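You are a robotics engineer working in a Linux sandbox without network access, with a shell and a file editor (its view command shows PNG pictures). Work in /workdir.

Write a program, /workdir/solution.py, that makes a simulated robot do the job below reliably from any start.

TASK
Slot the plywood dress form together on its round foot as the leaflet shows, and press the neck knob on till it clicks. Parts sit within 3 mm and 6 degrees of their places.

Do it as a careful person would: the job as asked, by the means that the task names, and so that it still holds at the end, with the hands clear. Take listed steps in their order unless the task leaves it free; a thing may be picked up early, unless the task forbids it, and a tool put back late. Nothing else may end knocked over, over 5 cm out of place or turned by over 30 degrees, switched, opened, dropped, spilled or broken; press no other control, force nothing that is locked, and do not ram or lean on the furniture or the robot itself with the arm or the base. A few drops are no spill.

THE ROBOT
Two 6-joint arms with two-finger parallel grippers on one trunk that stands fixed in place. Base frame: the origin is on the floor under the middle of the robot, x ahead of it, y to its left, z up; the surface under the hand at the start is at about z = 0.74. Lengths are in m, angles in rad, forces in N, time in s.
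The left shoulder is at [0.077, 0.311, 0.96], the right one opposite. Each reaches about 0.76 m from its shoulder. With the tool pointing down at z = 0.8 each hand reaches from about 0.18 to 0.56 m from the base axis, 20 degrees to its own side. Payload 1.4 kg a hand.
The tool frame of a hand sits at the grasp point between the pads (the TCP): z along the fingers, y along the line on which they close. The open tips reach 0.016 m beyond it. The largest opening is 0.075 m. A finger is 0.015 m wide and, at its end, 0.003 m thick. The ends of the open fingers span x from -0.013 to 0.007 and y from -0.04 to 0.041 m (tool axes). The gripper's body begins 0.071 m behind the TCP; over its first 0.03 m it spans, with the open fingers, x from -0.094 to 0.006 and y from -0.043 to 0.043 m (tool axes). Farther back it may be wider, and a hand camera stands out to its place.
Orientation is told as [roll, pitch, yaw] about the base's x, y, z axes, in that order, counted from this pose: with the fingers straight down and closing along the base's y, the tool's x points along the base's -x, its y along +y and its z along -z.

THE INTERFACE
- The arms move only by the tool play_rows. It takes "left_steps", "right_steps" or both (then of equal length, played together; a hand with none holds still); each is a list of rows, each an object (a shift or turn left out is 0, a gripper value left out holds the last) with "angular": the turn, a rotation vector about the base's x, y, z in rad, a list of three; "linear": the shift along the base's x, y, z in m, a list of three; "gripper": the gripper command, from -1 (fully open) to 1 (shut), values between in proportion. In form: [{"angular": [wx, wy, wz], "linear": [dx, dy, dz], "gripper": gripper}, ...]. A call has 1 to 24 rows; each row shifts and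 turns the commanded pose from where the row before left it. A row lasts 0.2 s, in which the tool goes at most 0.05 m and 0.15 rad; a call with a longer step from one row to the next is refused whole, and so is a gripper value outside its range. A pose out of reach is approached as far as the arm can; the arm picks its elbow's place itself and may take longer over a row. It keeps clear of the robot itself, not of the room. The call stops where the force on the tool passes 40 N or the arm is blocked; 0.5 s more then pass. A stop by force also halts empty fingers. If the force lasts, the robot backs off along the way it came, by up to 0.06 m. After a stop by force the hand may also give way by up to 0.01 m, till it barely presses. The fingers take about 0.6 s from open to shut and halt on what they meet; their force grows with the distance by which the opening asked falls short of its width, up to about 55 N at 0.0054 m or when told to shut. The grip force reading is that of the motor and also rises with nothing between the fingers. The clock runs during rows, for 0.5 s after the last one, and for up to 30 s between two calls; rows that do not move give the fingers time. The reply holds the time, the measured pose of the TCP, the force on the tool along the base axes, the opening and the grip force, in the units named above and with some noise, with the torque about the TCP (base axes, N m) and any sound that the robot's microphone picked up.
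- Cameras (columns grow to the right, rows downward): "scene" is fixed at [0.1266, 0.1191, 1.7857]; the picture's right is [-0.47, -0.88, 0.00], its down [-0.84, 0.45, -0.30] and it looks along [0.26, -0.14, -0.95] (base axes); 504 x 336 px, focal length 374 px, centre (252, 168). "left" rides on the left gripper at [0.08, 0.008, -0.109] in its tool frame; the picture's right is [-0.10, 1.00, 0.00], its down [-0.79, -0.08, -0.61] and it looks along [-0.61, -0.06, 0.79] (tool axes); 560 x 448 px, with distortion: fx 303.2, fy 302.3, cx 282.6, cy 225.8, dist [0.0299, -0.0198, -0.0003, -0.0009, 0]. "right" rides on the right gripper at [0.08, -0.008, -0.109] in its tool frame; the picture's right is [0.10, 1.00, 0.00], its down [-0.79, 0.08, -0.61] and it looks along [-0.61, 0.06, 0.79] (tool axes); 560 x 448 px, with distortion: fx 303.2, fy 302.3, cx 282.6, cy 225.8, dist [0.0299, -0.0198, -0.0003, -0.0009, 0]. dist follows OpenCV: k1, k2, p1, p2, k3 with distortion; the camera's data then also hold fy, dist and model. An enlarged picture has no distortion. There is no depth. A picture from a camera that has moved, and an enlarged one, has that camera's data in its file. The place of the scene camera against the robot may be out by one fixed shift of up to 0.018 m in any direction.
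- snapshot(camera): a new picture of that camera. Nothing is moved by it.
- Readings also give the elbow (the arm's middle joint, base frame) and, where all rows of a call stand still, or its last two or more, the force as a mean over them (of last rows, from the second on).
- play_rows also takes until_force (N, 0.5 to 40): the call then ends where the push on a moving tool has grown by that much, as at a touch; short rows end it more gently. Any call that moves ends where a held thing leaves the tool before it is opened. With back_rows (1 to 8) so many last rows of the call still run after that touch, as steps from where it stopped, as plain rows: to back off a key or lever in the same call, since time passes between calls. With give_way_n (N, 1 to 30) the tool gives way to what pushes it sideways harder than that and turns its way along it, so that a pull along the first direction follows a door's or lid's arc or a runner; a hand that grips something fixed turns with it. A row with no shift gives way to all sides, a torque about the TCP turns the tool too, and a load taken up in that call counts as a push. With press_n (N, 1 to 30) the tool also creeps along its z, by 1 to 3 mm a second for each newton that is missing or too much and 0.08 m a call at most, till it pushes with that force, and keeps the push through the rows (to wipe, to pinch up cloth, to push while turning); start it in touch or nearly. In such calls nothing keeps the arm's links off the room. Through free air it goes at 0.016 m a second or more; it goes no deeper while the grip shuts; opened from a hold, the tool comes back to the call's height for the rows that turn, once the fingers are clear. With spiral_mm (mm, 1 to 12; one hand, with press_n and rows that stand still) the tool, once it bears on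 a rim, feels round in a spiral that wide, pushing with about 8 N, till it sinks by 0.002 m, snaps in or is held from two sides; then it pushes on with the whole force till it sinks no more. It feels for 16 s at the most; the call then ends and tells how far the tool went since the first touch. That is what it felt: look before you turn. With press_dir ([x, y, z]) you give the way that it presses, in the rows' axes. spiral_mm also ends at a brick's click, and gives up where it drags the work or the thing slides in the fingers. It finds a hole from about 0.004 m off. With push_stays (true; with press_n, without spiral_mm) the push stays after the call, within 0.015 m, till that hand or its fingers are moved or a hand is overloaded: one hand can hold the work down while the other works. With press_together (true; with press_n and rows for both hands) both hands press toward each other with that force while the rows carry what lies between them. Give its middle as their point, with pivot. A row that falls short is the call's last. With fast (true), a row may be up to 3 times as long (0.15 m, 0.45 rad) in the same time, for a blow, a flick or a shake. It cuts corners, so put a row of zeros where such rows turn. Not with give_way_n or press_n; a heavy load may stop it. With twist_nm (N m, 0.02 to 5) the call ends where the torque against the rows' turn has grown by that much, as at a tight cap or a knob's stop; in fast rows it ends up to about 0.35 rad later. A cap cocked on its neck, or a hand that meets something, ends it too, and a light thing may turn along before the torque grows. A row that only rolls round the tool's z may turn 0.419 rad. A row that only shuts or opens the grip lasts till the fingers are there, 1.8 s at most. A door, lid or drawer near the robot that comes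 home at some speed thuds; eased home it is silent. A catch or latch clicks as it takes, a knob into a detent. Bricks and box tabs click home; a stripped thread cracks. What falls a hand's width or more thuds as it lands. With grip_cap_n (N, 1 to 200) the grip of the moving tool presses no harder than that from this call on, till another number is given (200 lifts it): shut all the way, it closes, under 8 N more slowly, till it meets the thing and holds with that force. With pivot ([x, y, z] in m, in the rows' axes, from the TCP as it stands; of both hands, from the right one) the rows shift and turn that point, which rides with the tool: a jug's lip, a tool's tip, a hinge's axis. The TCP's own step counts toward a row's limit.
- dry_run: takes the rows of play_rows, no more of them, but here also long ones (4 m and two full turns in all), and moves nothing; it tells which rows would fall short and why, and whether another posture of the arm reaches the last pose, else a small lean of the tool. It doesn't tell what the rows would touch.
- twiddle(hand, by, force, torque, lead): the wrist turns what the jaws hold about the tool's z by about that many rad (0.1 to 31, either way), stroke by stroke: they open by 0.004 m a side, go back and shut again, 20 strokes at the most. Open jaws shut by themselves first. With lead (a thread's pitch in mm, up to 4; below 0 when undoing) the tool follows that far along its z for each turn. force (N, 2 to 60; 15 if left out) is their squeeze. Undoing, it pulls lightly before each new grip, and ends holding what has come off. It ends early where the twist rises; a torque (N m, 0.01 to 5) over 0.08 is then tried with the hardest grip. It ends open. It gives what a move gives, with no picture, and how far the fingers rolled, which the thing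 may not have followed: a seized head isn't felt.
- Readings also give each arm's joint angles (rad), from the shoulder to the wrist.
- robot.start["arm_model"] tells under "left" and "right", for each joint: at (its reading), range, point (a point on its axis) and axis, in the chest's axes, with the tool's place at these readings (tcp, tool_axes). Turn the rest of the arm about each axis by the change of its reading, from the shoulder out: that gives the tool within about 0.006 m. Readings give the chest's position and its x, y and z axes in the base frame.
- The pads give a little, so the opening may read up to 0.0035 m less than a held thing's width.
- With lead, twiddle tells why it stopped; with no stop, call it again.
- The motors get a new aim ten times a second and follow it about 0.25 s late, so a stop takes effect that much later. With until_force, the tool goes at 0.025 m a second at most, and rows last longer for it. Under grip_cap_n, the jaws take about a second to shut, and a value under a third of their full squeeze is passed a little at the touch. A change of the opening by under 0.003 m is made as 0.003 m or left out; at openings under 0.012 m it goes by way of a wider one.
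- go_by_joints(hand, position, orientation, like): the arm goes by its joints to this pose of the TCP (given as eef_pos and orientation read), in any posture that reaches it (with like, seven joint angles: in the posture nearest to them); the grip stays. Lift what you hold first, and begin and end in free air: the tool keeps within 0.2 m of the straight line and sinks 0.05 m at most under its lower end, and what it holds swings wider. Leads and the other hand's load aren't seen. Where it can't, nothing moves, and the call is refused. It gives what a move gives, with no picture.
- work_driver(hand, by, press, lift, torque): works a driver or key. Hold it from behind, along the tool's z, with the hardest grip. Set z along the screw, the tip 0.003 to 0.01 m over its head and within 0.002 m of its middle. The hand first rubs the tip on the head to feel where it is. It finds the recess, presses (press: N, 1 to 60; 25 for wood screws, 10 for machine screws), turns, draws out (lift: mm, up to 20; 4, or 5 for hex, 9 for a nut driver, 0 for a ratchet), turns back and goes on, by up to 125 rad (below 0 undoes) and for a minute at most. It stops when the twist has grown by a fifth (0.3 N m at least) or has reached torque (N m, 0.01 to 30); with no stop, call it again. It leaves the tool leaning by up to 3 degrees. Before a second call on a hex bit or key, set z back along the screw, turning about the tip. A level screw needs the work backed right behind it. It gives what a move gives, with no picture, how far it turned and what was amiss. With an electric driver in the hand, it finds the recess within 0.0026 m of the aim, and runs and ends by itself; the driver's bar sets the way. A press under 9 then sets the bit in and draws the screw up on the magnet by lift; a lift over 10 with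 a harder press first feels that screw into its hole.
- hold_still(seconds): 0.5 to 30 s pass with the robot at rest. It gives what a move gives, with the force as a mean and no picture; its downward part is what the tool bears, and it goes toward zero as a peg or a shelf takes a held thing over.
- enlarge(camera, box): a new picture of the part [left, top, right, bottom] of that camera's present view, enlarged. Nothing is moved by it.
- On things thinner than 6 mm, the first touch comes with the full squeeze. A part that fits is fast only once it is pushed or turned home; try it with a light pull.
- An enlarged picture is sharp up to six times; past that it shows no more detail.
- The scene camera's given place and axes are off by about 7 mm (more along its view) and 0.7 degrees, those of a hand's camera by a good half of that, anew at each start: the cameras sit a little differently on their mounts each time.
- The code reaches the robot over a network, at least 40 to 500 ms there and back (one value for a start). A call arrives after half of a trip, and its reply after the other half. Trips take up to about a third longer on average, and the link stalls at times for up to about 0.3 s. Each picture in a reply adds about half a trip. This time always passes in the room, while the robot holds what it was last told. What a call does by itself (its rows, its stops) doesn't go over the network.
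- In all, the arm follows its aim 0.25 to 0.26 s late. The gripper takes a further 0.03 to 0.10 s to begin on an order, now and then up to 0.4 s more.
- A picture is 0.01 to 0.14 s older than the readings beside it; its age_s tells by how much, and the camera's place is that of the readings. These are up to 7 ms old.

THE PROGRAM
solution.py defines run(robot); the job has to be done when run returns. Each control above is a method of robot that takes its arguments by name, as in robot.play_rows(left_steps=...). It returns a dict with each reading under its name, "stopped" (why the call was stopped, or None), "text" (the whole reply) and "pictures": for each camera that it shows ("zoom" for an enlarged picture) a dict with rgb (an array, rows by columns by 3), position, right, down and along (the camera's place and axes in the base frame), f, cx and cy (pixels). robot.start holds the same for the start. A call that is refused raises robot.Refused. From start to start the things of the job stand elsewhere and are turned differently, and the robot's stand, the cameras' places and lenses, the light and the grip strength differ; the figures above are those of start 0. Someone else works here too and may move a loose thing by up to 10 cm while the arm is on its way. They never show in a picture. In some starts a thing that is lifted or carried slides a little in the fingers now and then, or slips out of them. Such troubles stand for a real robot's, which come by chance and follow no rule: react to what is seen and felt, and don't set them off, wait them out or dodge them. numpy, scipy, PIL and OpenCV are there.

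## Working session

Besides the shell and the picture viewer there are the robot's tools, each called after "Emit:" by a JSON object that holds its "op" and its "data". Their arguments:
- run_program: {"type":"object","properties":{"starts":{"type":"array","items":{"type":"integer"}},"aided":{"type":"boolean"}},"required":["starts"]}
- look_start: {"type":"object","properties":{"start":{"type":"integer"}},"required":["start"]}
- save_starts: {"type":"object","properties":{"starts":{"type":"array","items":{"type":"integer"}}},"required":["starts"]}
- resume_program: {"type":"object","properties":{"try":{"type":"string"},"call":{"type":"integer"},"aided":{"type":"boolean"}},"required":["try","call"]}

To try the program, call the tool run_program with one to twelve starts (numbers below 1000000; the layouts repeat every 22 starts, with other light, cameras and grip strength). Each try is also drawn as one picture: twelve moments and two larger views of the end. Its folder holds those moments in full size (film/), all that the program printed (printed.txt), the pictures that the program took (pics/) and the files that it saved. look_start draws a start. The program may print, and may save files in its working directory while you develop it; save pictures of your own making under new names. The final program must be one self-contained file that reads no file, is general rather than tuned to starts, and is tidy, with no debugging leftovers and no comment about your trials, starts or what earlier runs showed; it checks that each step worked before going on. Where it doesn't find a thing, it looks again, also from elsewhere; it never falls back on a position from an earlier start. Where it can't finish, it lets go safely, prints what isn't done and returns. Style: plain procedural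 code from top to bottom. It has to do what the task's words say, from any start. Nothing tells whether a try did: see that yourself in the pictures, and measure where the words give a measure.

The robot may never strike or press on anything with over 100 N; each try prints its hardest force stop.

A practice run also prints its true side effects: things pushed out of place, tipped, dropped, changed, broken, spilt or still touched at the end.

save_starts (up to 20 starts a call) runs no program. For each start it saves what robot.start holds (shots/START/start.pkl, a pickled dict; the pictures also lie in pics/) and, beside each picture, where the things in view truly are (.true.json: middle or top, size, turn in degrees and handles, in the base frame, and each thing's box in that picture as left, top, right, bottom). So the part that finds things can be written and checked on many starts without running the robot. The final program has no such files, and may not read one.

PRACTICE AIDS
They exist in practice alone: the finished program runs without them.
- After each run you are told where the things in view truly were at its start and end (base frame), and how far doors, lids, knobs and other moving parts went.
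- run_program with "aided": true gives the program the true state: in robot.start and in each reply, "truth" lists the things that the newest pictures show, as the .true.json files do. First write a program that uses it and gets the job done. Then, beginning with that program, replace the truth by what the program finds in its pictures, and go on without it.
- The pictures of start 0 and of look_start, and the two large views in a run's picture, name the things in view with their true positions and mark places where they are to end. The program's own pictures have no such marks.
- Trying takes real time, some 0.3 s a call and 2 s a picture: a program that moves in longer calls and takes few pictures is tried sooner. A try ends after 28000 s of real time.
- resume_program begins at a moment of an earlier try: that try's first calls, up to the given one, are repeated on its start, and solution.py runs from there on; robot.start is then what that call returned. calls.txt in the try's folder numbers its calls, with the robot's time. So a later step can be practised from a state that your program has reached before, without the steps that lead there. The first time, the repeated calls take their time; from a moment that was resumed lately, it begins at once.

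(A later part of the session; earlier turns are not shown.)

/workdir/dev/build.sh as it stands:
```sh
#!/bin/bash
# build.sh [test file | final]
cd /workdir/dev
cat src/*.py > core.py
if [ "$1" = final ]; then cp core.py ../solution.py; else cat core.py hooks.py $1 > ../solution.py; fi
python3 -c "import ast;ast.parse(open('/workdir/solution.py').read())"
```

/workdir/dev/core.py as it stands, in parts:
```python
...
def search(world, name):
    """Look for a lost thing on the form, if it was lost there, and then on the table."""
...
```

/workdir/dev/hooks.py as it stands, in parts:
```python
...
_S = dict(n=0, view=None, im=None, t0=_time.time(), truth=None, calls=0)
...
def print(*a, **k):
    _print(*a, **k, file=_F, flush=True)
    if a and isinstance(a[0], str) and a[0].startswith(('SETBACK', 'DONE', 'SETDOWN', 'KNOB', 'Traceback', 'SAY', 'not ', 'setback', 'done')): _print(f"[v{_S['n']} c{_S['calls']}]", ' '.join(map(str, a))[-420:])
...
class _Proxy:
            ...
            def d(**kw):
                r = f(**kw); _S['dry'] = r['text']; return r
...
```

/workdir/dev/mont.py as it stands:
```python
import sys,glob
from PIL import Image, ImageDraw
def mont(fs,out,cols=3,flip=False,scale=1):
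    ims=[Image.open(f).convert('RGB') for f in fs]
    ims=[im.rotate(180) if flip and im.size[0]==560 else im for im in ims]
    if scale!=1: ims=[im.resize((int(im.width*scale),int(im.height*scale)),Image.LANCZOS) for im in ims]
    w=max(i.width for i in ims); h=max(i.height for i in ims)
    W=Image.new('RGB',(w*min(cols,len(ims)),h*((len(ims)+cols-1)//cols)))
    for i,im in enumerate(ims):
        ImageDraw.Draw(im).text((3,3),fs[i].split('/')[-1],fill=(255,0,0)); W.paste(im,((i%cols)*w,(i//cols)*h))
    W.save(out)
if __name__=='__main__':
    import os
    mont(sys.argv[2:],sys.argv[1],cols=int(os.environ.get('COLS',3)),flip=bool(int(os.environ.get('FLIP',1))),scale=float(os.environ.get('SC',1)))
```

```bash
cd /workdir/runs; FLIP=0 COLS=3 SC=1 python3 ../dev/mont.py /tmp/m.png 031_start1012/v080.jpg 031_start1012/v081.jpg 031_start1012/v087.jpg 031_start1017/v091.jpg 031_start1019/v060.jpg 031_start1016/v071.jpg
```

```text
(no output)
```

View /tmp/m.png

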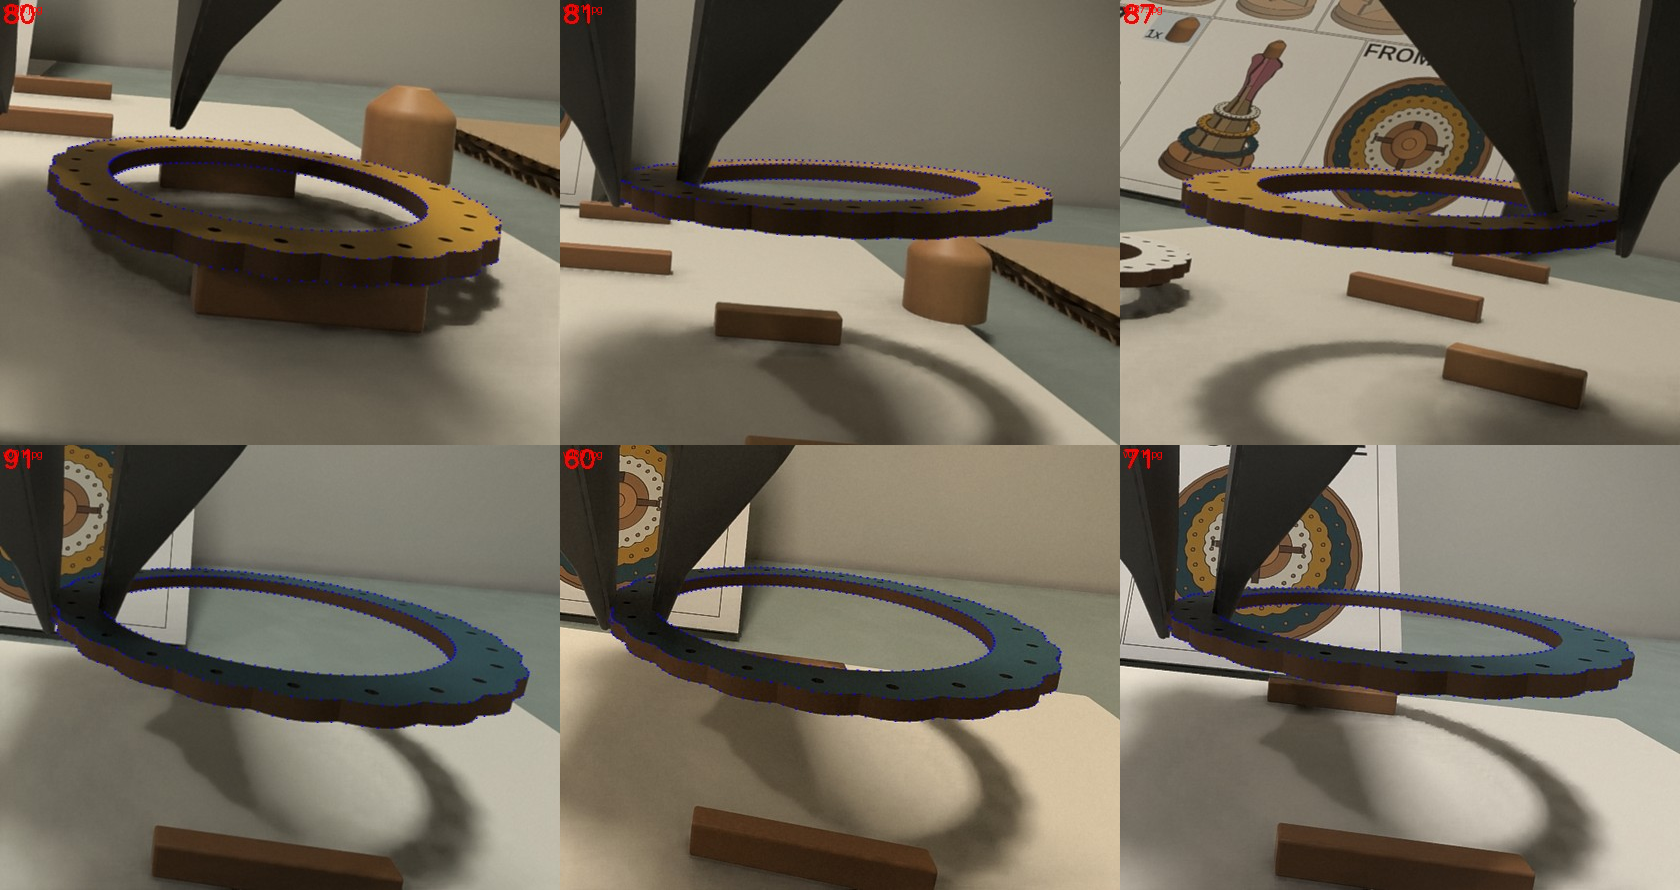

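```bash
cd /workdir/dev; cat slides.py; python3 slides.py 031 2>&1 | head -60; cat ../runs/028_start9/printed.txt
```

```text
import re,glob,sys,numpy as np
for f in sorted(glob.glob(f'/workdir/runs/{sys.argv[1]}_*/log.txt')):
    held=pend=None; view=0; k=0
    for l in open(f):
        if l.startswith('-- view'): view=int(l.split()[2]); src=l.split()[3]
        m=re.match(r"PLAN (?:lay )?([a-z ]+) \('(\w+)'",l)
        if m: pend,hand=m.groups(); held=None
        m=re.search(r'play (\w+) .* (-?[\d.]+) at \[',l)
        if m and held and m.group(1)==hand and not re.search(r'\] +at',l) and float(m.group(2))<1: held=None
        if ' 1.0 at' in l and 'play' in l and pend: held=pend; pend=None; k=0
        if l.startswith(('SEATED','SETDOWN')): held=None
        if held and re.match(r'\s+(saw|MISS)\s+'+held,l) and src==hand:
            v=[float(x) for x in re.findall(r'-?\d+\.\d*',l.split('off')[1])]; k+=1
            a=np.linalg.norm(v[:2] if 'hoop' in held or 'knob' in held else v[:3]); d=np.linalg.norm(v[3:])
            if (k>1 and (a>1.5 or d>2) or a>5 or d>5.5): print(f.split('/')[3],view,k,l.strip()[:130])
[v500 c1] SAY stopped in row 1 (left hand): the held thing left the tool; the commanded pose is now the measured one []
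[v500 c1] SAY closed 0.0392 0.0 [0.3721, -0.049, 0.761]
[v501 c3] SAY lifted 0.0374 {'short skirt'}
[v501 c4] SAY None ['left hand out of reach, approached as far as the arm can: row 8 (row 8: joint 4 at its end (1 is at the shoulder); short by 0.02 m and 0.122 rad)']
[v502 c5] SAY swung 0.0374 {'short skirt'}
[v503 c7] SAY hard 0.0367 57.7 {'short skirt'}
views 503 calls 7 real 68 sim 220.6
```

```bash
cd /workdir/dev; cat > slides.py <<'E'
import re,glob,sys,numpy as np
for f in sorted(glob.glob(f'/workdir/runs/{sys.argv[1]}_*/log.txt')):
    held=pend=None; view=0; k=0
    for l in open(f):
        if l.startswith('-- view'): view=int(l.split()[2]); src=l.split()[3]
        m=re.match(r"PLAN (?:lay )?([a-z ]+?) \(?'?(left|right)",l)
        if m: pend,hand=m.groups(); held=None
        m=re.search(r'play (\w+) .* (-?[\d.]+) at \[',l)
        if m and held and m.group(1)==hand and not re.search(r'\] +at',l) and float(m.group(2))<1: held=None
        if ' 1.0 at' in l and 'play' in l and pend: held=pend; pend=None; k=0
        if l.startswith(('SEATED','SETDOWN')) or 'slipped' in l: held=None
        if held and re.match(r'\s+(saw|MISS)\s+'+held,l) and src==hand:
            v=[float(x) for x in re.findall(r'-?\d+\.\d*',l.split('off')[1])]; k+=1
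            a=np.linalg.norm(v[:2] if 'hoop' in held or 'knob' in held else v[:3]); d=np.linalg.norm(v[3:])
            if (k>1 and (a>1.5 or d>2) or a>4 or d>4): print(f.split('/')[3],view,k,l.strip()[:130])
E
python3 slides.py 031; echo; python3 slides.py 026; echo; python3 slides.py 030;  python3 slides.py 023; python3 slides.py 022
```

```text
031_start1015 10 1 saw  knob n1 sup 0.95 col 0.58 share 0.83 off [ 1.91  3.92 -1.31] [-2.16 -0.66 -0.78]
031_start1019 97 1 saw  middle hoop n1 sup 1.12 col 1.00 share 0.88 off [-2.9  -2.41 -2.81] [ 2.54 -0.97 -3.24]
031_start1030 101 1 saw  middle hoop n1 sup 1.09 col 1.00 share 0.94 off [ 3.67 -1.1   2.35] [ 1.32  1.08 -4.58]
031_start1030 144 1 saw  wide bodice n1 sup 0.96 col 1.00 share 0.94 off [-3.2   0.17 -0.78] [-0.1  -4.23  0.27]

026_start101 74 1 saw  middle hoop n1 sup 1.13 col 1.00 share 0.90 off [-4.14 -0.36 -0.01] [0.6  0.91 1.52]
026_start101 79 1 saw  middle hoop n1 sup 1.09 col 0.93 share 0.90 off [ 0.84 -0.55 -5.27] [3.12 5.46 0.76]
026_start16 67 1 saw  middle hoop n1 sup 1.07 col 1.00 share 0.92 off [ 0.32 -5.01 -2.42] [-0.88 -0.97  1.14]
026_start18 95 1 saw  middle hoop n2 sup 1.10 col 1.00 share 0.93 off [-4.99 -0.9   1.03] [1.38 0.62 0.53]
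026_start202 85 1 saw  middle hoop n1 sup 1.02 col 1.00 share 0.91 off [-2.27  7.21 -2.41] [-1.01  0.34  4.56]
026_start505 32 1 saw  tall skirt n1 sup 0.95 col 0.88 share 0.57 off [-2.05 -0.19 -0.08] [ 1.02 -4.58 -0.1 ]

030_start0 46 2 saw  tall skirt n1 sup 0.97 col 1.00 share 0.67 off [-0.06  0.09  0.27] [-0.26  0.35 -2.5 ]
030_start3 114 1 saw  middle hoop n1 sup 1.12 col 0.90 share 0.87 off [-0.39 -0.19  7.03] [ 3.98 -2.88  0.06]
030_start3 131 1 saw  small hoop n1 sup 1.13 col 0.16 share 0.91 off [4.42 0.59 1.03] [0.34 1.82 1.37]
023_start10 80 1 saw  middle hoop n1 sup 1.10 col 1.00 share 0.93 off [-5.83 -1.04  0.9 ] [1.02 1.16 2.97]
023_start11 165 1 saw  knob n1 sup 0.98 col 0.50 share 0.71 off [-0.74 -0.45  0.14] [0.63 0.68 4.49]
023_start14 131 1 saw  wide bodice n1 sup 0.96 col 1.00 share 0.94 off [-3.09 -0.1  -0.17] [-0.23 -4.16 -0.1 ]
023_start14 167 2 saw  knob n1 sup 0.85 col 0.81 share 0.82 off [-0.21  0.6  -0.6 ] [-2.3  -0.55 -0.47]
023_start14 169 3 saw  knob n1 sup 0.89 col 0.82 share 0.82 off [-0.21  0.6  -0.15] [-2.09 -0.59 -0.31]
023_start9 29 2 saw  tall skirt n1 sup 0.93 col 1.00 share 0.77 off [0.76 0.17 1.94] [-0.43  1.97 -0.  ]
022_start6 54 2 saw  large hoop n1 sup 1.11 col 0.54 share 0.86 off [ 1.47 -1.62  0.53] [ 0.44  0.28 -1.21]
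022_start8 70 1 saw  large hoop n1 sup 1.14 col 0.68 share 0.88 off [-2.52 -1.4   5.87] [4.91 0.7  2.36]
```

```bash
cd /workdir/dev; diff src_026/f_motion.py src/f_motion.py | head -120; grep -n "grip_cap" src_026/*.py src_019/*.py src/*.py; diff src_026/c_arm.py src/c_arm.py; grep -n "HOLDS = " -A4 src_026/h_grips.py; grep -n "def grips" -A14 src_026/h_grips.py
```

```text
58c58
<     if name and world['reply'][hand + '_opening'] < 0.003:
---
>     if name and world['reply'][hand + '_opening'] < MM:
101c101
<     """What a hand has to keep clear of: the solids of the things, and as balls the other arm, which may sink by the sweep."""
---
>     """What a hand has to keep clear of: the things as solids, and as balls the other arm, sinking by the sweep."""
165c165
<         out, back = (shifted(T, RANDOM.normal(0, (0.06, 0.06, 0.02)) + 0.2 * (home(hand) - T)[:3, 3]) for T in (up, down))
---
>         out, back = (shifted(T, RANDOM.normal(0.2 * (home(hand) - T)[:3, 3], (0.06, 0.06, 0.02))) for T in (up, down))
94c94
<     corners = [finger_corners(part, side, opening) for side in (1, -1) for part in (FINGER[:2], FINGER[1:3], FINGER[2:])]
---
>     corners = [finger_corners(FINGER[k:end], side, opening) for side in (1, -1) for k, end in ((0, 2), (1, 3), (2, 5))]
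100a101
>     spans = np.concatenate([finger_corners(sections, side, opening) for side in (1, -1)]).reshape(-1, 2, 2, 3)
102c103
<                               for side in (1, -1) for far, near in finger_corners(sections, side, opening).reshape(-1, 2, 2, 3)])
---
>                               for far, near in spans])
16:HOLDS = {'short skirt': (0, 68, 58), 'tall skirt': (0, 117, 26), 'wide bodice': (0, 86.5, 16),
17-         'narrow bodice': (0, 63, 16), 'large hoop': (47.8, 3, 12), 'middle hoop': (36.8, 3, 12),
18-         'small hoop': (0, 3, 64), 'knob': (0, 11, 26)}
19-HOVER = 0.010
20-PITCHES = range(-100, 101, 5)
59:def grips(name, pitches):
60-    """Poses of the tool in a part's frame, by pitch and side; the fingers always close across the part's axis."""
61-    radius, height, _ = HOLDS[name]
62-    return {(pitch, side): pose(tool_axes(90, pitch), np.array([side, 0, height]) * MM - tool_axes(90, pitch) @ PAD)
63-            for pitch in pitches for side in {radius, -radius}}
64-
65-
66-def off_the_floor(around, balls, T):
67-    """The tool's pose raised till the fingertips just reach what a low part lies on."""
68-    gap = clearance(around, balls[balls[:, 2] > 0], T) if T[2, 3] < TABLE + 0.03 else 1
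69-    return shifted(T, Z * np.clip(-gap, 0, 7 * MM))
70-
71-
72-def ease(world, hand, around, balls, T, lift):
73-    """From 0 to 1, how well a hand can be at this pose and on the way straight up from it."""
```

```bash
cd /workdir/dev; cat > t11.py <<'E'
def _test(robot):
    def go(rows, tag):
        r = robot.play_rows(right_steps=rows)
        _print(tag, r['time_s'], r['right_eef_pos'], r['right_opening'], r['right_finger_force'], r['right_contact_force'], r['stopped'], r.get('heard'))
        return r
    _S['world'] = dict(reply=robot.start)
    go([{'linear': [0, 0, -0.0025]}, {}], 'deeper')
    go([{'gripper': 1}], 'shut')
    go([{'linear': [0, 0, 0.0067]}] * 6, 'lift')
    robot.snapshot(camera='right')
    go([{'linear': [0, 0, 0.016]}] * 8, 'lift more')
    robot.snapshot(camera='right')
    go([{'linear': [-0.004, 0.02, 0]}] * 10, 'across')
    go([{'linear': [0.004, -0.02, 0]}] * 10, 'back')
    robot.snapshot(camera='right')
E
./build.sh t11.py; sed -n 208,220p ../runs/031_start1012/calls.txt
```

```text
208 305.0 s dry_run
209 310.4 s play_rows
210 311.7 s play_rows
211 311.8 s enlarge
212 313.6 s play_rows
213 313.6 s enlarge
214 315.0 s play_rows
215 316.0 s play_rows
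216 317.8 s play_rows
217 317.8 s enlarge
218 318.5 s dry_run
219 320.3 s play_rows
220 321.1 s play_rows
```

Emit:
{"op": "resume_program", "data": {"try": "031_start1012", "call": 214}}

```text
start 1012: the program ran to its end; ended at 326 s after 9 calls; force stops 0; side effects: none; picture: runs/032_start1012/film.png
truly, at the start (base frame, m): weighted round foot middle [0.468, 0.034, 0.751], turned 66.0 degrees; short skirt panel middle [0.46, 0.296, 0.799], turned -95.0 degrees; tall skirt panel middle [0.615, 0.282, 0.811], turned -95.0 degrees; wide bodice panel middle [0.544, 0.339, 0.792], turned -95.0 degrees; narrow bodice panel middle [0.536, 0.238, 0.78], turned -95.0 degrees; large hoop middle [0.615, -0.21, 0.758], turned -91.0 degrees; middle hoop middle [0.474, -0.261, 0.758], turned -91.0 degrees; small hoop middle [0.506, -0.134, 0.758], turned -91.0 degrees; neck knob middle [0.547, -0.323, 0.761], turned -170.0 degrees; cardboard base middle [0.566, -0.428, 0.745], turned 91.0 degrees; dress panel board middle [0.52, 0.291, 0.75], turned -95.0 degrees; dress hoop board middle [0.545, -0.2, 0.748], turned -91.0 degrees
truly, at the end (base frame, m): weighted round foot middle [0.469, 0.032, 0.751], turned 80.0 degrees; short skirt panel middle [0.469, 0.032, 0.801], turned -100.0 degrees; tall skirt panel middle [0.469, 0.032, 0.813], turned 170.0 degrees; wide bodice panel middle [0.544, 0.339, 0.792], turned -95.0 degrees; narrow bodice panel middle [0.536, 0.238, 0.78], turned -95.0 degrees; large hoop middle [0.47, 0.032, 0.78], turned -78.0 degrees; middle hoop middle [0.477, -0.255, 0.758], turned -82.0 degrees; small hoop middle [0.506, -0.134, 0.758], turned -91.0 degrees; neck knob middle [0.547, -0.323, 0.761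], turned -170.0 degrees; dress hoop board middle [0.545, -0.2, 0.748], turned -91.0 degrees; cardboard base middle [0.566, -0.428, 0.745], turned 91.0 degrees; dress panel board middle [0.52, 0.291, 0.75], turned -95.0 degrees; dress form leaflet middle [0.81, 0.02, 0.873], turned -91.0 degrees
deeper 316.0 [0.4701, -0.2219, 0.77] 0.0338 0.1 [-0.6, 0.3, 1.6] None None
shut 316.9 [0.4706, -0.2217, 0.7706] 0.0117 54.6 [-0.3, -0.4, 1.5] None None
lift 318.7 [0.4678, -0.2222, 0.8054] 0.0117 55.5 [1.2, -0.4, -2.4] None None
lift more 320.5 [0.4702, -0.2228, 0.9071] 0.0 41.8 [-0.9, 0.5, -2.5] stopped in row 7 (right hand): the held thing left the tool; the commanded pose is now the measured one None
across 323.2 [0.4293, -0.0239, 0.9077] 0.0 41.7 [-1.6, -2.7, -0.4] None None
back 325.7 [0.4708, -0.2228, 0.9058] 0.0 42.0 [0.6, 0.9, 0.3] None None
views 0 calls 0 real 180 sim 315.0
```

```bash
cd /workdir/dev; ./build.sh; tail -3 ../solution.py | cut -c1-100
```

```text
    try: (_test if '_test' in globals() else _run)(robot)
    except Exception: print(_tb.format_exc())
    finally: _flush(); _pk.dump(_state(_S['world']), open('wend.pkl', 'wb')); _print('views', _S['n'
```

Emit:
{"op": "run_program", "data": {"starts": [1023,1024,1025,1026,1027,1028,1029,1031,1033,52101,52102,52103]}}

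```text
start 1023: the program ran to its end; ended at 800 s after 511 calls; force stops 0; side effects: none; picture: runs/033_start1023/film.png
truly, at the start (base frame, m): weighted round foot middle [0.47, 0.026, 0.751], turned 142.0 degrees; short skirt panel middle [0.454, 0.255, 0.799], turned -91.0 degrees; tall skirt panel middle [0.609, 0.252, 0.811], turned -91.0 degrees; wide bodice panel middle [0.535, 0.304, 0.792], turned -91.0 degrees; narrow bodice panel middle [0.533, 0.202, 0.78], turned -91.0 degrees; large hoop middle [0.61, -0.215, 0.758], turned -90.0 degrees; middle hoop middle [0.47, -0.267, 0.758], turned -90.0 degrees; small hoop middle [0.5, -0.14, 0.758], turned -90.0 degrees; neck knob middle [0.588, -0.327, 0.761], turned -84.0 degrees; dress hoop board middle [0.54, -0.205, 0.748], turned -90.0 degrees; dress panel board middle [0.514, 0.254, 0.75], turned -91.0 degrees
truly, at the end (base frame, m): weighted round foot middle [0.471, 0.026, 0.751], turned 120.0 degrees; short skirt panel middle [0.472, 0.026, 0.801], turned -150.0 degrees; tall skirt panel middle [0.472, 0.026, 0.813], turned -60.0 degrees; wide bodice panel middle [0.471, 0.026, 0.896], turned -150.0 degrees; narrow bodice panel middle [0.469, 0.029, 0.908], turned -60.0 degrees; large hoop middle [0.472, 0.026, 0.78], turned -7.0 degrees; middle hoop middle [0.472, 0.025, 0.806], turned -90.0 degrees; small hoop middle [0.472, 0.026, 0.83], turned -28.0 degrees; neck knob middle [0.471, 0.026, 0.941], turned -26.0 degrees; dress panel board middle [0.514, 0.254, 0.75], turned -91.0 degrees; cardboard base middle [0.584, -0.457, 0.745], turned 74.0 degrees; dress hoop board middle [0.54, -0.205, 0.748], turned -90.0 degrees
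[v29 c91] SAY turned -24
[v175 c508] done: the knob has clicked
views 175 calls 511 real 983 sim 799.3

start 1024: the program ran to its end; ended at 755 s after 474 calls; force stops 0; side effects: none; picture: runs/033_start1024/film.png
truly, at the start (base frame, m): weighted round foot middle [0.541, 0.037, 0.751], turned -66.0 degrees; short skirt panel middle [0.489, 0.301, 0.799], turned -92.0 degrees; tall skirt panel middle [0.644, 0.296, 0.811], turned -92.0 degrees; wide bodice panel middle [0.571, 0.348, 0.792], turned -92.0 degrees; narrow bodice panel middle [0.567, 0.247, 0.78], turned -92.0 degrees; large hoop middle [0.61, -0.215, 0.758], turned -90.0 degrees; middle hoop middle [0.47, -0.267, 0.758], turned -90.0 degrees; small hoop middle [0.5, -0.14, 0.758], turned -90.0 degrees; neck knob middle [0.413, -0.135, 0.761], turned 79.0 degrees; dress hoop board middle [0.54, -0.205, 0.748], turned -90.0 degrees; cardboard base middle [0.48, -0.423, 0.745], turned 89.0 degrees; dress panel board middle [0.549, 0.299, 0.75], turned -92.0 degrees
truly, at the end (base frame, m): weighted round foot middle [0.541, 0.037, 0.751], turned -66.0 degrees; short skirt panel middle [0.541, 0.038, 0.801], turned -156.0 degrees; tall skirt panel middle [0.541, 0.037, 0.813], turned -66.0 degrees; wide bodice panel middle [0.541, 0.037, 0.896], turned -156.0 degrees; narrow bodice panel middle [0.54, 0.04, 0.908], turned -67.0 degrees; large hoop middle [0.541, 0.037, 0.78], turned -39.0 degrees; middle hoop middle [0.541, 0.037, 0.806], turned -28.0 degrees; small hoop middle [0.541, 0.038, 0.83], turned -29.0 degrees; neck knob middle [0.541, 0.037, 0.941], turned 175.0 degrees; cardboard base middle [0.48, -0.423, 0.745], turned 89.0 degrees; dress panel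 board middle [0.548, 0.299, 0.75], turned -92.0 degrees; dress hoop board middle [0.54, -0.205, 0.748], turned -90.0 degrees
[v170 c471] done: the knob has clicked
views 170 calls 474 real 924 sim 755.1

start 1025: the program ran to its end; ended at 752 s after 503 calls; force stops 0; side effects: none; picture: runs/033_start1025/film.png
truly, at the start (base frame, m): weighted round foot middle [0.498, 0.033, 0.751], turned -30.0 degrees; short skirt panel middle [0.474, 0.296, 0.799], turned -95.0 degrees; tall skirt panel middle [0.629, 0.283, 0.811], turned -95.0 degrees; wide bodice panel middle [0.558, 0.339, 0.792], turned -95.0 degrees; narrow bodice panel middle [0.55, 0.238, 0.78], turned -95.0 degrees; large hoop middle [0.61, -0.215, 0.758], turned -90.0 degrees; middle hoop middle [0.47, -0.267, 0.758], turned -90.0 degrees; small hoop middle [0.5, -0.14, 0.758], turned -90.0 degrees; neck knob middle [0.327, -0.117, 0.753], turned -85.0 degrees; dress hoop board middle [0.54, -0.205, 0.748], turned -90.0 degrees; dress panel board middle [0.534, 0.291, 0.75], turned -95.0 degrees
truly, at the end (base frame, m): weighted round foot middle [0.5, 0.032, 0.751], turned -3.0 degrees; short skirt panel middle [0.5, 0.032, 0.801], turned -93.0 degrees; tall skirt panel middle [0.5, 0.032, 0.813], turned 177.0 degrees; wide bodice panel middle [0.5, 0.032, 0.896], turned -94.0 degrees; narrow bodice panel middle [0.504, 0.031, 0.908], turned 176.0 degrees; large hoop middle [0.5, 0.032, 0.78], turned -66.0 degrees; middle hoop middle [0.5, 0.032, 0.806], turned -55.0 degrees; small hoop middle [0.501, 0.033, 0.83], turned -36.0 degrees; neck knob middle [0.5, 0.031, 0.941], turned -134.0 degrees; dress panel board middle [0.534, 0.291, 0.75], turned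 -95.0 degrees; cardboard base middle [0.576, -0.457, 0.745], turned 61.0 degrees; dress hoop board middle [0.54, -0.205, 0.748], turned -90.0 degrees
[v30 c95] SAY turned 28
[v176 c500] done: the knob has clicked
views 176 calls 503 real 922 sim 751.5

start 1026: the program ran to its end; ended at 1154 s after 701 calls; force stops 0; side effects: none; picture: runs/033_start1026/film.png
truly, at the start (base frame, m): weighted round foot middle [0.516, 0.042, 0.751], turned 130.0 degrees; short skirt panel middle [0.476, 0.292, 0.799], turned -90.0 degrees; tall skirt panel middle [0.631, 0.292, 0.811], turned -90.0 degrees; wide bodice panel middle [0.556, 0.342, 0.792], turned -90.0 degrees; narrow bodice panel middle [0.556, 0.241, 0.78], turned -90.0 degrees; large hoop middle [0.61, -0.22, 0.758], turned -92.0 degrees; middle hoop middle [0.468, -0.267, 0.758], turned -92.0 degrees; small hoop middle [0.502, -0.141, 0.758], turned -92.0 degrees; neck knob middle [0.361, -0.235, 0.753], turned -76.0 degrees; cardboard base middle [0.549, -0.461, 0.745], turned 77.0 degrees; dress panel board middle [0.536, 0.292, 0.75], turned -90.0 degrees; dress hoop board middle [0.54, -0.207, 0.748], turned -92.0 degrees
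truly, at the end (base frame, m): weighted round foot middle [0.517, 0.043, 0.751], turned 119.0 degrees; short skirt panel middle [0.517, 0.043, 0.801], turned -151.0 degrees; tall skirt panel middle [0.517, 0.043, 0.813], turned -61.0 degrees; wide bodice panel middle [0.518, 0.043, 0.896], turned -151.0 degrees; narrow bodice panel middle [0.516, 0.046, 0.908], turned -61.0 degrees; large hoop middle [0.518, 0.043, 0.78], turned -172.0 degrees; middle hoop middle [0.517, 0.042, 0.806], turned -97.0 degrees; small hoop middle [0.517, 0.043, 0.83], turned -48.0 degrees; neck knob middle [0.517, 0.043, 0.942], turned 158.0 degrees; cardboard base middle [0.549, -0.461, 0.745], turned 77.0 degrees; dress panel board middle [0.536, 0.292, 0.75], turned -90.0 degrees; dress hoop board middle [0.54, -0.207, 0.748], turned -92.0 degrees
[v19 c64] SETDOWN knob [0.35 0.02 0.75] 1
[v43 c143] SAY turned -12
[v73 c220] SETDOWN large hoop [ 0.35 -0.1   0.75] 2
[v76 c239] SAY stopped in row 6 (left hand): the held thing left the tool; the commanded pose is now the measured one []
[v76 c239] setback: the large hoop slipped out of the fingers
[v106 c348] SAY stopped in row 5 (right hand): the held thing left the tool; the commanded pose is now the measured one []
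[v106 c348] setback: the middle hoop slipped out of the fingers
[v145 c479] setback: the small hoop cannot be seen over the form
[v218 c698] done: the knob has clicked
views 218 calls 701 real 1281 sim 1154.4

start 1027: the program ran to its end; ended at 794 s after 466 calls; force stops 0; side effects: none; picture: runs/033_start1027/film.png
truly, at the start (base frame, m): weighted round foot middle [0.468, 0.153, 0.751], turned -106.0 degrees; short skirt panel middle [0.485, 0.387, 0.799], turned -91.0 degrees; tall skirt panel middle [0.64, 0.383, 0.811], turned -91.0 degrees; wide bodice panel middle [0.566, 0.435, 0.792], turned -91.0 degrees; narrow bodice panel middle [0.564, 0.333, 0.78], turned -91.0 degrees; large hoop middle [0.61, -0.115, 0.758], turned -90.0 degrees; middle hoop middle [0.47, -0.167, 0.758], turned -90.0 degrees; small hoop middle [0.5, -0.04, 0.758], turned -90.0 degrees; neck knob middle [0.408, -0.055, 0.761], turned 2.0 degrees; cardboard base middle [0.618, -0.344, 0.745], turned 103.0 degrees; dress panel board middle [0.545, 0.385, 0.75], turned -91.0 degrees
truly, at the end (base frame, m): weighted round foot middle [0.469, 0.154, 0.751], turned -88.0 degrees; short skirt panel middle [0.469, 0.154, 0.801], turned -88.0 degrees; tall skirt panel middle [0.468, 0.154, 0.813], turned -178.0 degrees; wide bodice panel middle [0.468, 0.153, 0.896], turned -88.0 degrees; narrow bodice panel middle [0.472, 0.153, 0.908], turned -178.0 degrees; large hoop middle [0.468, 0.153, 0.78], turned -66.0 degrees; middle hoop middle [0.469, 0.154, 0.806], turned -130.0 degrees; small hoop middle [0.469, 0.153, 0.83], turned -129.0 degrees; neck knob middle [0.468, 0.153, 0.942], turned 13.0 degrees; dress panel board middle [0.545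, 0.385, 0.75], turned -92.0 degrees; cardboard base middle [0.618, -0.344, 0.745], turned 103.0 degrees
[v36 c113] SAY turned 20
[v166 c463] done: the knob has clicked
views 166 calls 466 real 937 sim 793.8

start 1028: the program ran to its end; ended at 770 s after 472 calls; force stops 0; side effects: none; picture: runs/033_start1028/film.png
truly, at the start (base frame, m): weighted round foot middle [0.47, 0.014, 0.751], turned 9.0 degrees; short skirt panel middle [0.454, 0.269, 0.799], turned -92.0 degrees; tall skirt panel middle [0.609, 0.263, 0.811], turned -92.0 degrees; wide bodice panel middle [0.536, 0.316, 0.792], turned -92.0 degrees; narrow bodice panel middle [0.532, 0.215, 0.78], turned -92.0 degrees; large hoop middle [0.61, -0.215, 0.758], turned -90.0 degrees; middle hoop middle [0.47, -0.267, 0.758], turned -90.0 degrees; small hoop middle [0.5, -0.14, 0.758], turned -90.0 degrees; neck knob middle [0.405, -0.114, 0.761], turned 19.0 degrees; dress hoop board middle [0.54, -0.205, 0.748], turned -90.0 degrees; dress panel board middle [0.514, 0.267, 0.75], turned -92.0 degrees
truly, at the end (base frame, m): weighted round foot middle [0.47, 0.014, 0.751], turned 9.0 degrees; short skirt panel middle [0.47, 0.014, 0.801], turned -82.0 degrees; tall skirt panel middle [0.47, 0.014, 0.813], turned -171.0 degrees; wide bodice panel middle [0.47, 0.014, 0.896], turned -81.0 degrees; narrow bodice panel middle [0.473, 0.015, 0.908], turned -171.0 degrees; large hoop middle [0.47, 0.014, 0.78], turned -66.0 degrees; middle hoop middle [0.471, 0.014, 0.806], turned -29.0 degrees; small hoop middle [0.47, 0.014, 0.83], turned -34.0 degrees; neck knob middle [0.47, 0.014, 0.941], turned 46.0 degrees; dress panel board middle [0.514, 0.267, 0.75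], turned -92.0 degrees; dress hoop board middle [0.54, -0.205, 0.748], turned -90.0 degrees; cardboard base middle [0.621, -0.436, 0.745], turned 95.0 degrees
[v167 c469] done: the knob has clicked
views 167 calls 472 real 934 sim 770.0

start 1029: the program ran to its end; ended at 879 s after 498 calls; force stops 0; side effects: none; picture: runs/033_start1029/film.png
truly, at the start (base frame, m): weighted round foot middle [0.522, 0.036, 0.751], turned -94.0 degrees; short skirt panel middle [0.471, 0.279, 0.799], turned -91.0 degrees; tall skirt panel middle [0.626, 0.277, 0.811], turned -91.0 degrees; wide bodice panel middle [0.552, 0.328, 0.792], turned -91.0 degrees; narrow bodice panel middle [0.55, 0.226, 0.78], turned -91.0 degrees; large hoop middle [0.61, -0.215, 0.758], turned -90.0 degrees; middle hoop middle [0.47, -0.267, 0.758], turned -90.0 degrees; small hoop middle [0.5, -0.14, 0.758], turned -90.0 degrees; neck knob middle [0.52, -0.081, 0.761], turned -91.0 degrees; cardboard base middle [0.566, -0.461, 0.745], turned 90.0 degrees; dress panel board middle [0.531, 0.278, 0.75], turned -91.0 degrees; dress hoop board middle [0.54, -0.205, 0.748], turned -90.0 degrees
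truly, at the end (base frame, m): weighted round foot middle [0.523, 0.035, 0.751], turned -84.0 degrees; short skirt panel middle [0.524, 0.034, 0.801], turned -84.0 degrees; tall skirt panel middle [0.524, 0.034, 0.813], turned -174.0 degrees; wide bodice panel middle [0.524, 0.034, 0.896], turned -84.0 degrees; narrow bodice panel middle [0.527, 0.034, 0.908], turned -173.0 degrees; large hoop middle [0.524, 0.035, 0.78], turned -66.0 degrees; middle hoop middle [0.525, 0.034, 0.806], turned -62.0 degrees; small hoop middle [0.524, 0.035, 0.83], turned -37.0 degrees; neck knob middle [0.524, 0.034, 0.942], turned -98.0 degrees; cardboard base middle [0.566, -0.461, 0.745], turned 90.0 degrees; dress panel board middle [0.53, 0.278, 0.75], turned -91.0 degrees; dress hoop board middle [0.54, -0.205, 0.748], turned -90.0 degrees
[v9 c35] SETDOWN knob [0.35 0.02 0.76] 1
[v29 c102] SAY turned 12
[v177 c495] done: the knob has clicked
views 177 calls 498 real 1005 sim 878.8

start 1031: the program ran to its end; ended at 871 s after 519 calls; force stops 0; side effects: none; picture: runs/033_start1031/film.png
truly, at the start (base frame, m): weighted round foot middle [0.586, 0.057, 0.751], turned 4.0 degrees; short skirt panel middle [0.445, 0.296, 0.799], turned -90.0 degrees; tall skirt panel middle [0.6, 0.295, 0.811], turned -90.0 degrees; wide bodice panel middle [0.526, 0.345, 0.792], turned -90.0 degrees; narrow bodice panel middle [0.525, 0.244, 0.78], turned -90.0 degrees; large hoop middle [0.61, -0.215, 0.758], turned -90.0 degrees; middle hoop middle [0.47, -0.267, 0.758], turned -90.0 degrees; small hoop middle [0.5, -0.14, 0.758], turned -90.0 degrees; neck knob middle [0.386, -0.134, 0.757], turned 8.0 degrees; cardboard base middle [0.562, -0.449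, 0.745], turned 102.0 degrees; dress panel board middle [0.505, 0.295, 0.75], turned -90.0 degrees; dress hoop board middle [0.54, -0.205, 0.748], turned -90.0 degrees
truly, at the end (base frame, m): weighted round foot middle [0.587, 0.056, 0.751], turned 14.0 degrees; short skirt panel middle [0.588, 0.056, 0.801], turned -76.0 degrees; tall skirt panel middle [0.588, 0.056, 0.813], turned -166.0 degrees; wide bodice panel middle [0.587, 0.056, 0.896], turned -76.0 degrees; narrow bodice panel middle [0.591, 0.057, 0.908], turned -166.0 degrees; large hoop middle [0.588, 0.057, 0.78], turned -59.0 degrees; middle hoop middle [0.587, 0.057, 0.806], turned -40.0 degrees; small hoop middle [0.588, 0.057, 0.83], turned -119.0 degrees; neck knob middle [0.587, 0.056, 0.941], turned 122.0 degrees; dress panel board middle [0.505, 0.295, 0.75], turned -90.0 degrees; cardboard base middle [0.562, -0.449, 0.745], turned 102.0 degrees; dress hoop board middle [0.54, -0.205, 0.748], turned -90.0 degrees
[v38 c106] SAY turned 12
[v186 c516] done: the knob has clicked
views 186 calls 519 real 1016 sim 870.5

start 1033: the program ran to its end; ended at 832 s after 568 calls; force stops 0; side effects: none; picture: runs/033_start1033/film.png
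truly, at the start (base frame, m): weighted round foot middle [0.583, 0.029, 0.751], turned -174.0 degrees; short skirt panel middle [0.449, 0.27, 0.799], turned -91.0 degrees; tall skirt panel middle [0.604, 0.267, 0.811], turned -91.0 degrees; wide bodice panel middle [0.53, 0.318, 0.792], turned -91.0 degrees; narrow bodice panel middle [0.528, 0.217, 0.78], turned -91.0 degrees; large hoop middle [0.618, -0.218, 0.758], turned -91.0 degrees; middle hoop middle [0.477, -0.268, 0.758], turned -91.0 degrees; small hoop middle [0.509, -0.142, 0.758], turned -91.0 degrees; neck knob middle [0.396, -0.119, 0.757], turned -169.0 degrees; cardboard base middle [0.557, -0.443, 0.745], turned 100.0 degrees; dress panel board middle [0.509, 0.269, 0.75], turned -91.0 degrees; dress hoop board middle [0.548, -0.207, 0.748], turned -91.0 degrees
truly, at the end (base frame, m): weighted round foot middle [0.584, 0.027, 0.751], turned -160.0 degrees; short skirt panel middle [0.584, 0.028, 0.801], turned -70.0 degrees; tall skirt panel middle [0.584, 0.027, 0.813], turned -160.0 degrees; wide bodice panel middle [0.585, 0.027, 0.896], turned -70.0 degrees; narrow bodice panel middle [0.588, 0.028, 0.908], turned -159.0 degrees; large hoop middle [0.584, 0.028, 0.78], turned -42.0 degrees; middle hoop middle [0.584, 0.028, 0.806], turned -42.0 degrees; small hoop middle [0.584, 0.028, 0.83], turned -53.0 degrees; neck knob middle [0.584, 0.027, 0.941], turned -51.0 degrees; dress panel board middle [0.509, 0.269, 0.75], turned -91.0 degrees; cardboard base middle [0.557, -0.443, 0.745], turned 100.0 degrees; dress hoop board middle [0.548, -0.207, 0.748], turned -91.0 degrees
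[v28 c91] SAY turned 16
[v78 c182] setback: the tall skirt would not go into its seat
[v216 c565] done: the knob has clicked
views 216 calls 568 real 1044 sim 832.2

start 52101: the program ran to its end; ended at 914 s after 488 calls; force stops 0; side effects: none; picture: runs/033_start52101/film.png
truly, at the start (base frame, m): weighted round foot middle [0.565, -0.014, 0.751], turned -140.0 degrees; short skirt panel middle [0.467, 0.247, 0.799], turned -91.0 degrees; tall skirt panel middle [0.622, 0.243, 0.811], turned -91.0 degrees; wide bodice panel middle [0.548, 0.295, 0.792], turned -91.0 degrees; narrow bodice panel middle [0.546, 0.193, 0.78], turned -91.0 degrees; large hoop middle [0.61, -0.265, 0.758], turned -90.0 degrees; middle hoop middle [0.47, -0.317, 0.758], turned -90.0 degrees; small hoop middle [0.5, -0.19, 0.758], turned -90.0 degrees; neck knob middle [0.566, -0.375, 0.761], turned -32.0 degrees; dress hoop board middle [0.54, -0.255, 0.748], turned -90.0 degrees; cardboard base middle [0.522, -0.496, 0.745], turned 78.0 degrees; dress panel board middle [0.527, 0.245, 0.75], turned -91.0 degrees
truly, at the end (base frame, m): weighted round foot middle [0.569, -0.015, 0.751], turned -167.0 degrees; short skirt panel middle [0.569, -0.015, 0.801], turned -167.0 degrees; tall skirt panel middle [0.569, -0.015, 0.813], turned -77.0 degrees; wide bodice panel middle [0.569, -0.015, 0.896], turned -167.0 degrees; narrow bodice panel middle [0.569, -0.012, 0.908], turned -77.0 degrees; large hoop middle [0.568, -0.015, 0.78], turned -30.0 degrees; middle hoop middle [0.569, -0.015, 0.806], turned -21.0 degrees; small hoop middle [0.569, -0.014, 0.83], turned -45.0 degrees; neck knob middle [0.57, -0.015, 0.941], turned 42.0 degrees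; cardboard base middle [0.522, -0.496, 0.745], turned 78.0 degrees; dress panel board middle [0.527, 0.245, 0.75], turned -91.0 degrees; dress hoop board middle [0.54, -0.255, 0.748], turned -90.0 degrees
[v30 c97] SAY turned -28
[v176 c485] done: the knob has clicked
views 176 calls 488 real 1028 sim 913.4

start 52102: the program ran to its end; ended at 1082 s after 541 calls; force stops 0; side effects: none; picture: runs/033_start52102/film.png
truly, at the start (base frame, m): weighted round foot middle [0.461, 0.086, 0.751], turned 167.0 degrees; short skirt panel middle [0.457, 0.322, 0.799], turned -90.0 degrees; tall skirt panel middle [0.612, 0.323, 0.811], turned -90.0 degrees; wide bodice panel middle [0.536, 0.372, 0.792], turned -90.0 degrees; narrow bodice panel middle [0.537, 0.271, 0.78], turned -90.0 degrees; large hoop middle [0.61, -0.165, 0.758], turned -90.0 degrees; middle hoop middle [0.47, -0.217, 0.758], turned -90.0 degrees; small hoop middle [0.5, -0.09, 0.758], turned -90.0 degrees; neck knob middle [0.441, 0.006, 0.753], turned 156.0 degrees; cardboard base middle [0.516, -0.401, 0.745], turned 75.0 degrees; dress panel board middle [0.517, 0.322, 0.75], turned -90.0 degrees; dress hoop board middle [0.54, -0.155, 0.748], turned -90.0 degrees
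truly, at the end (base frame, m): weighted round foot middle [0.462, 0.086, 0.751], turned 177.0 degrees; short skirt panel middle [0.462, 0.086, 0.801], turned -93.0 degrees; tall skirt panel middle [0.462, 0.086, 0.813], turned 177.0 degrees; wide bodice panel middle [0.463, 0.085, 0.896], turned -93.0 degrees; narrow bodice panel middle [0.466, 0.085, 0.908], turned 177.0 degrees; large hoop middle [0.462, 0.086, 0.78], turned -76.0 degrees; middle hoop middle [0.462, 0.085, 0.806], turned -141.0 degrees; small hoop middle [0.463, 0.086, 0.83], turned -41.0 degrees; neck knob middle [0.463, 0.085, 0.941], turned 138.0 degrees; cardboard base middle [0.516, -0.401, 0.745], turned 75.0 degrees; dress panel board middle [0.517, 0.322, 0.75], turned -90.0 degrees; dress hoop board middle [0.54, -0.155, 0.748], turned -90.0 degrees
[v11 c47] SETDOWN knob [0.35 0.18 0.76] 1
[v31 c112] SAY turned 12
[v82 c253] SETDOWN middle hoop [ 0.35 -0.14  0.75] 7
[v85 c269] setback: the middle hoop is not where it was
[v169 c538] done: the knob has clicked
views 169 calls 541 real 1261 sim 1082.1

start 52103: the program ran to its end; ended at 822 s after 474 calls; force stops 0; side effects: none; picture: runs/033_start52103/film.png
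truly, at the start (base frame, m): weighted round foot middle [0.487, 0.07, 0.751], turned 27.0 degrees; short skirt panel middle [0.449, 0.313, 0.799], turned -73.0 degrees; tall skirt panel middle [0.597, 0.358, 0.811], turned -73.0 degrees; wide bodice panel middle [0.511, 0.384, 0.792], turned -73.0 degrees; narrow bodice panel middle [0.54, 0.287, 0.78], turned -73.0 degrees; large hoop middle [0.622, -0.167, 0.758], turned -90.0 degrees; middle hoop middle [0.482, -0.219, 0.758], turned -90.0 degrees; small hoop middle [0.512, -0.092, 0.758], turned -90.0 degrees; neck knob middle [0.363, -0.184, 0.753], turned 105.0 degrees; cardboard base middle [0.539, -0.407, 0.745], turned 100.0 degrees; dress panel board middle [0.506, 0.331, 0.75], turned -73.0 degrees; dress hoop board middle [0.552, -0.157, 0.748], turned -90.0 degrees
truly, at the end (base frame, m): weighted round foot middle [0.487, 0.07, 0.751], turned 26.0 degrees; short skirt panel middle [0.488, 0.07, 0.801], turned -154.0 degrees; tall skirt panel middle [0.488, 0.07, 0.813], turned -64.0 degrees; wide bodice panel middle [0.488, 0.07, 0.896], turned -153.0 degrees; narrow bodice panel middle [0.486, 0.073, 0.908], turned -62.0 degrees; large hoop middle [0.488, 0.07, 0.78], turned -21.0 degrees; middle hoop middle [0.488, 0.069, 0.806], turned -112.0 degrees; small hoop middle [0.488, 0.07, 0.83], turned -21.0 degrees; neck knob middle [0.488, 0.07, 0.941], turned -150.0 degrees; dress panel board middle [0.506, 0.331, 0.75], turned -73.0 degrees; cardboard base middle [0.539, -0.407, 0.745], turned 100.0 degrees; dress hoop board middle [0.552, -0.157, 0.748], turned -90.0 degrees
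[v15 c51] SETDOWN knob [0.35 0.1  0.75] 3
[v177 c471] done: the knob has clicked
views 177 calls 474 real 1003 sim 821.6
```

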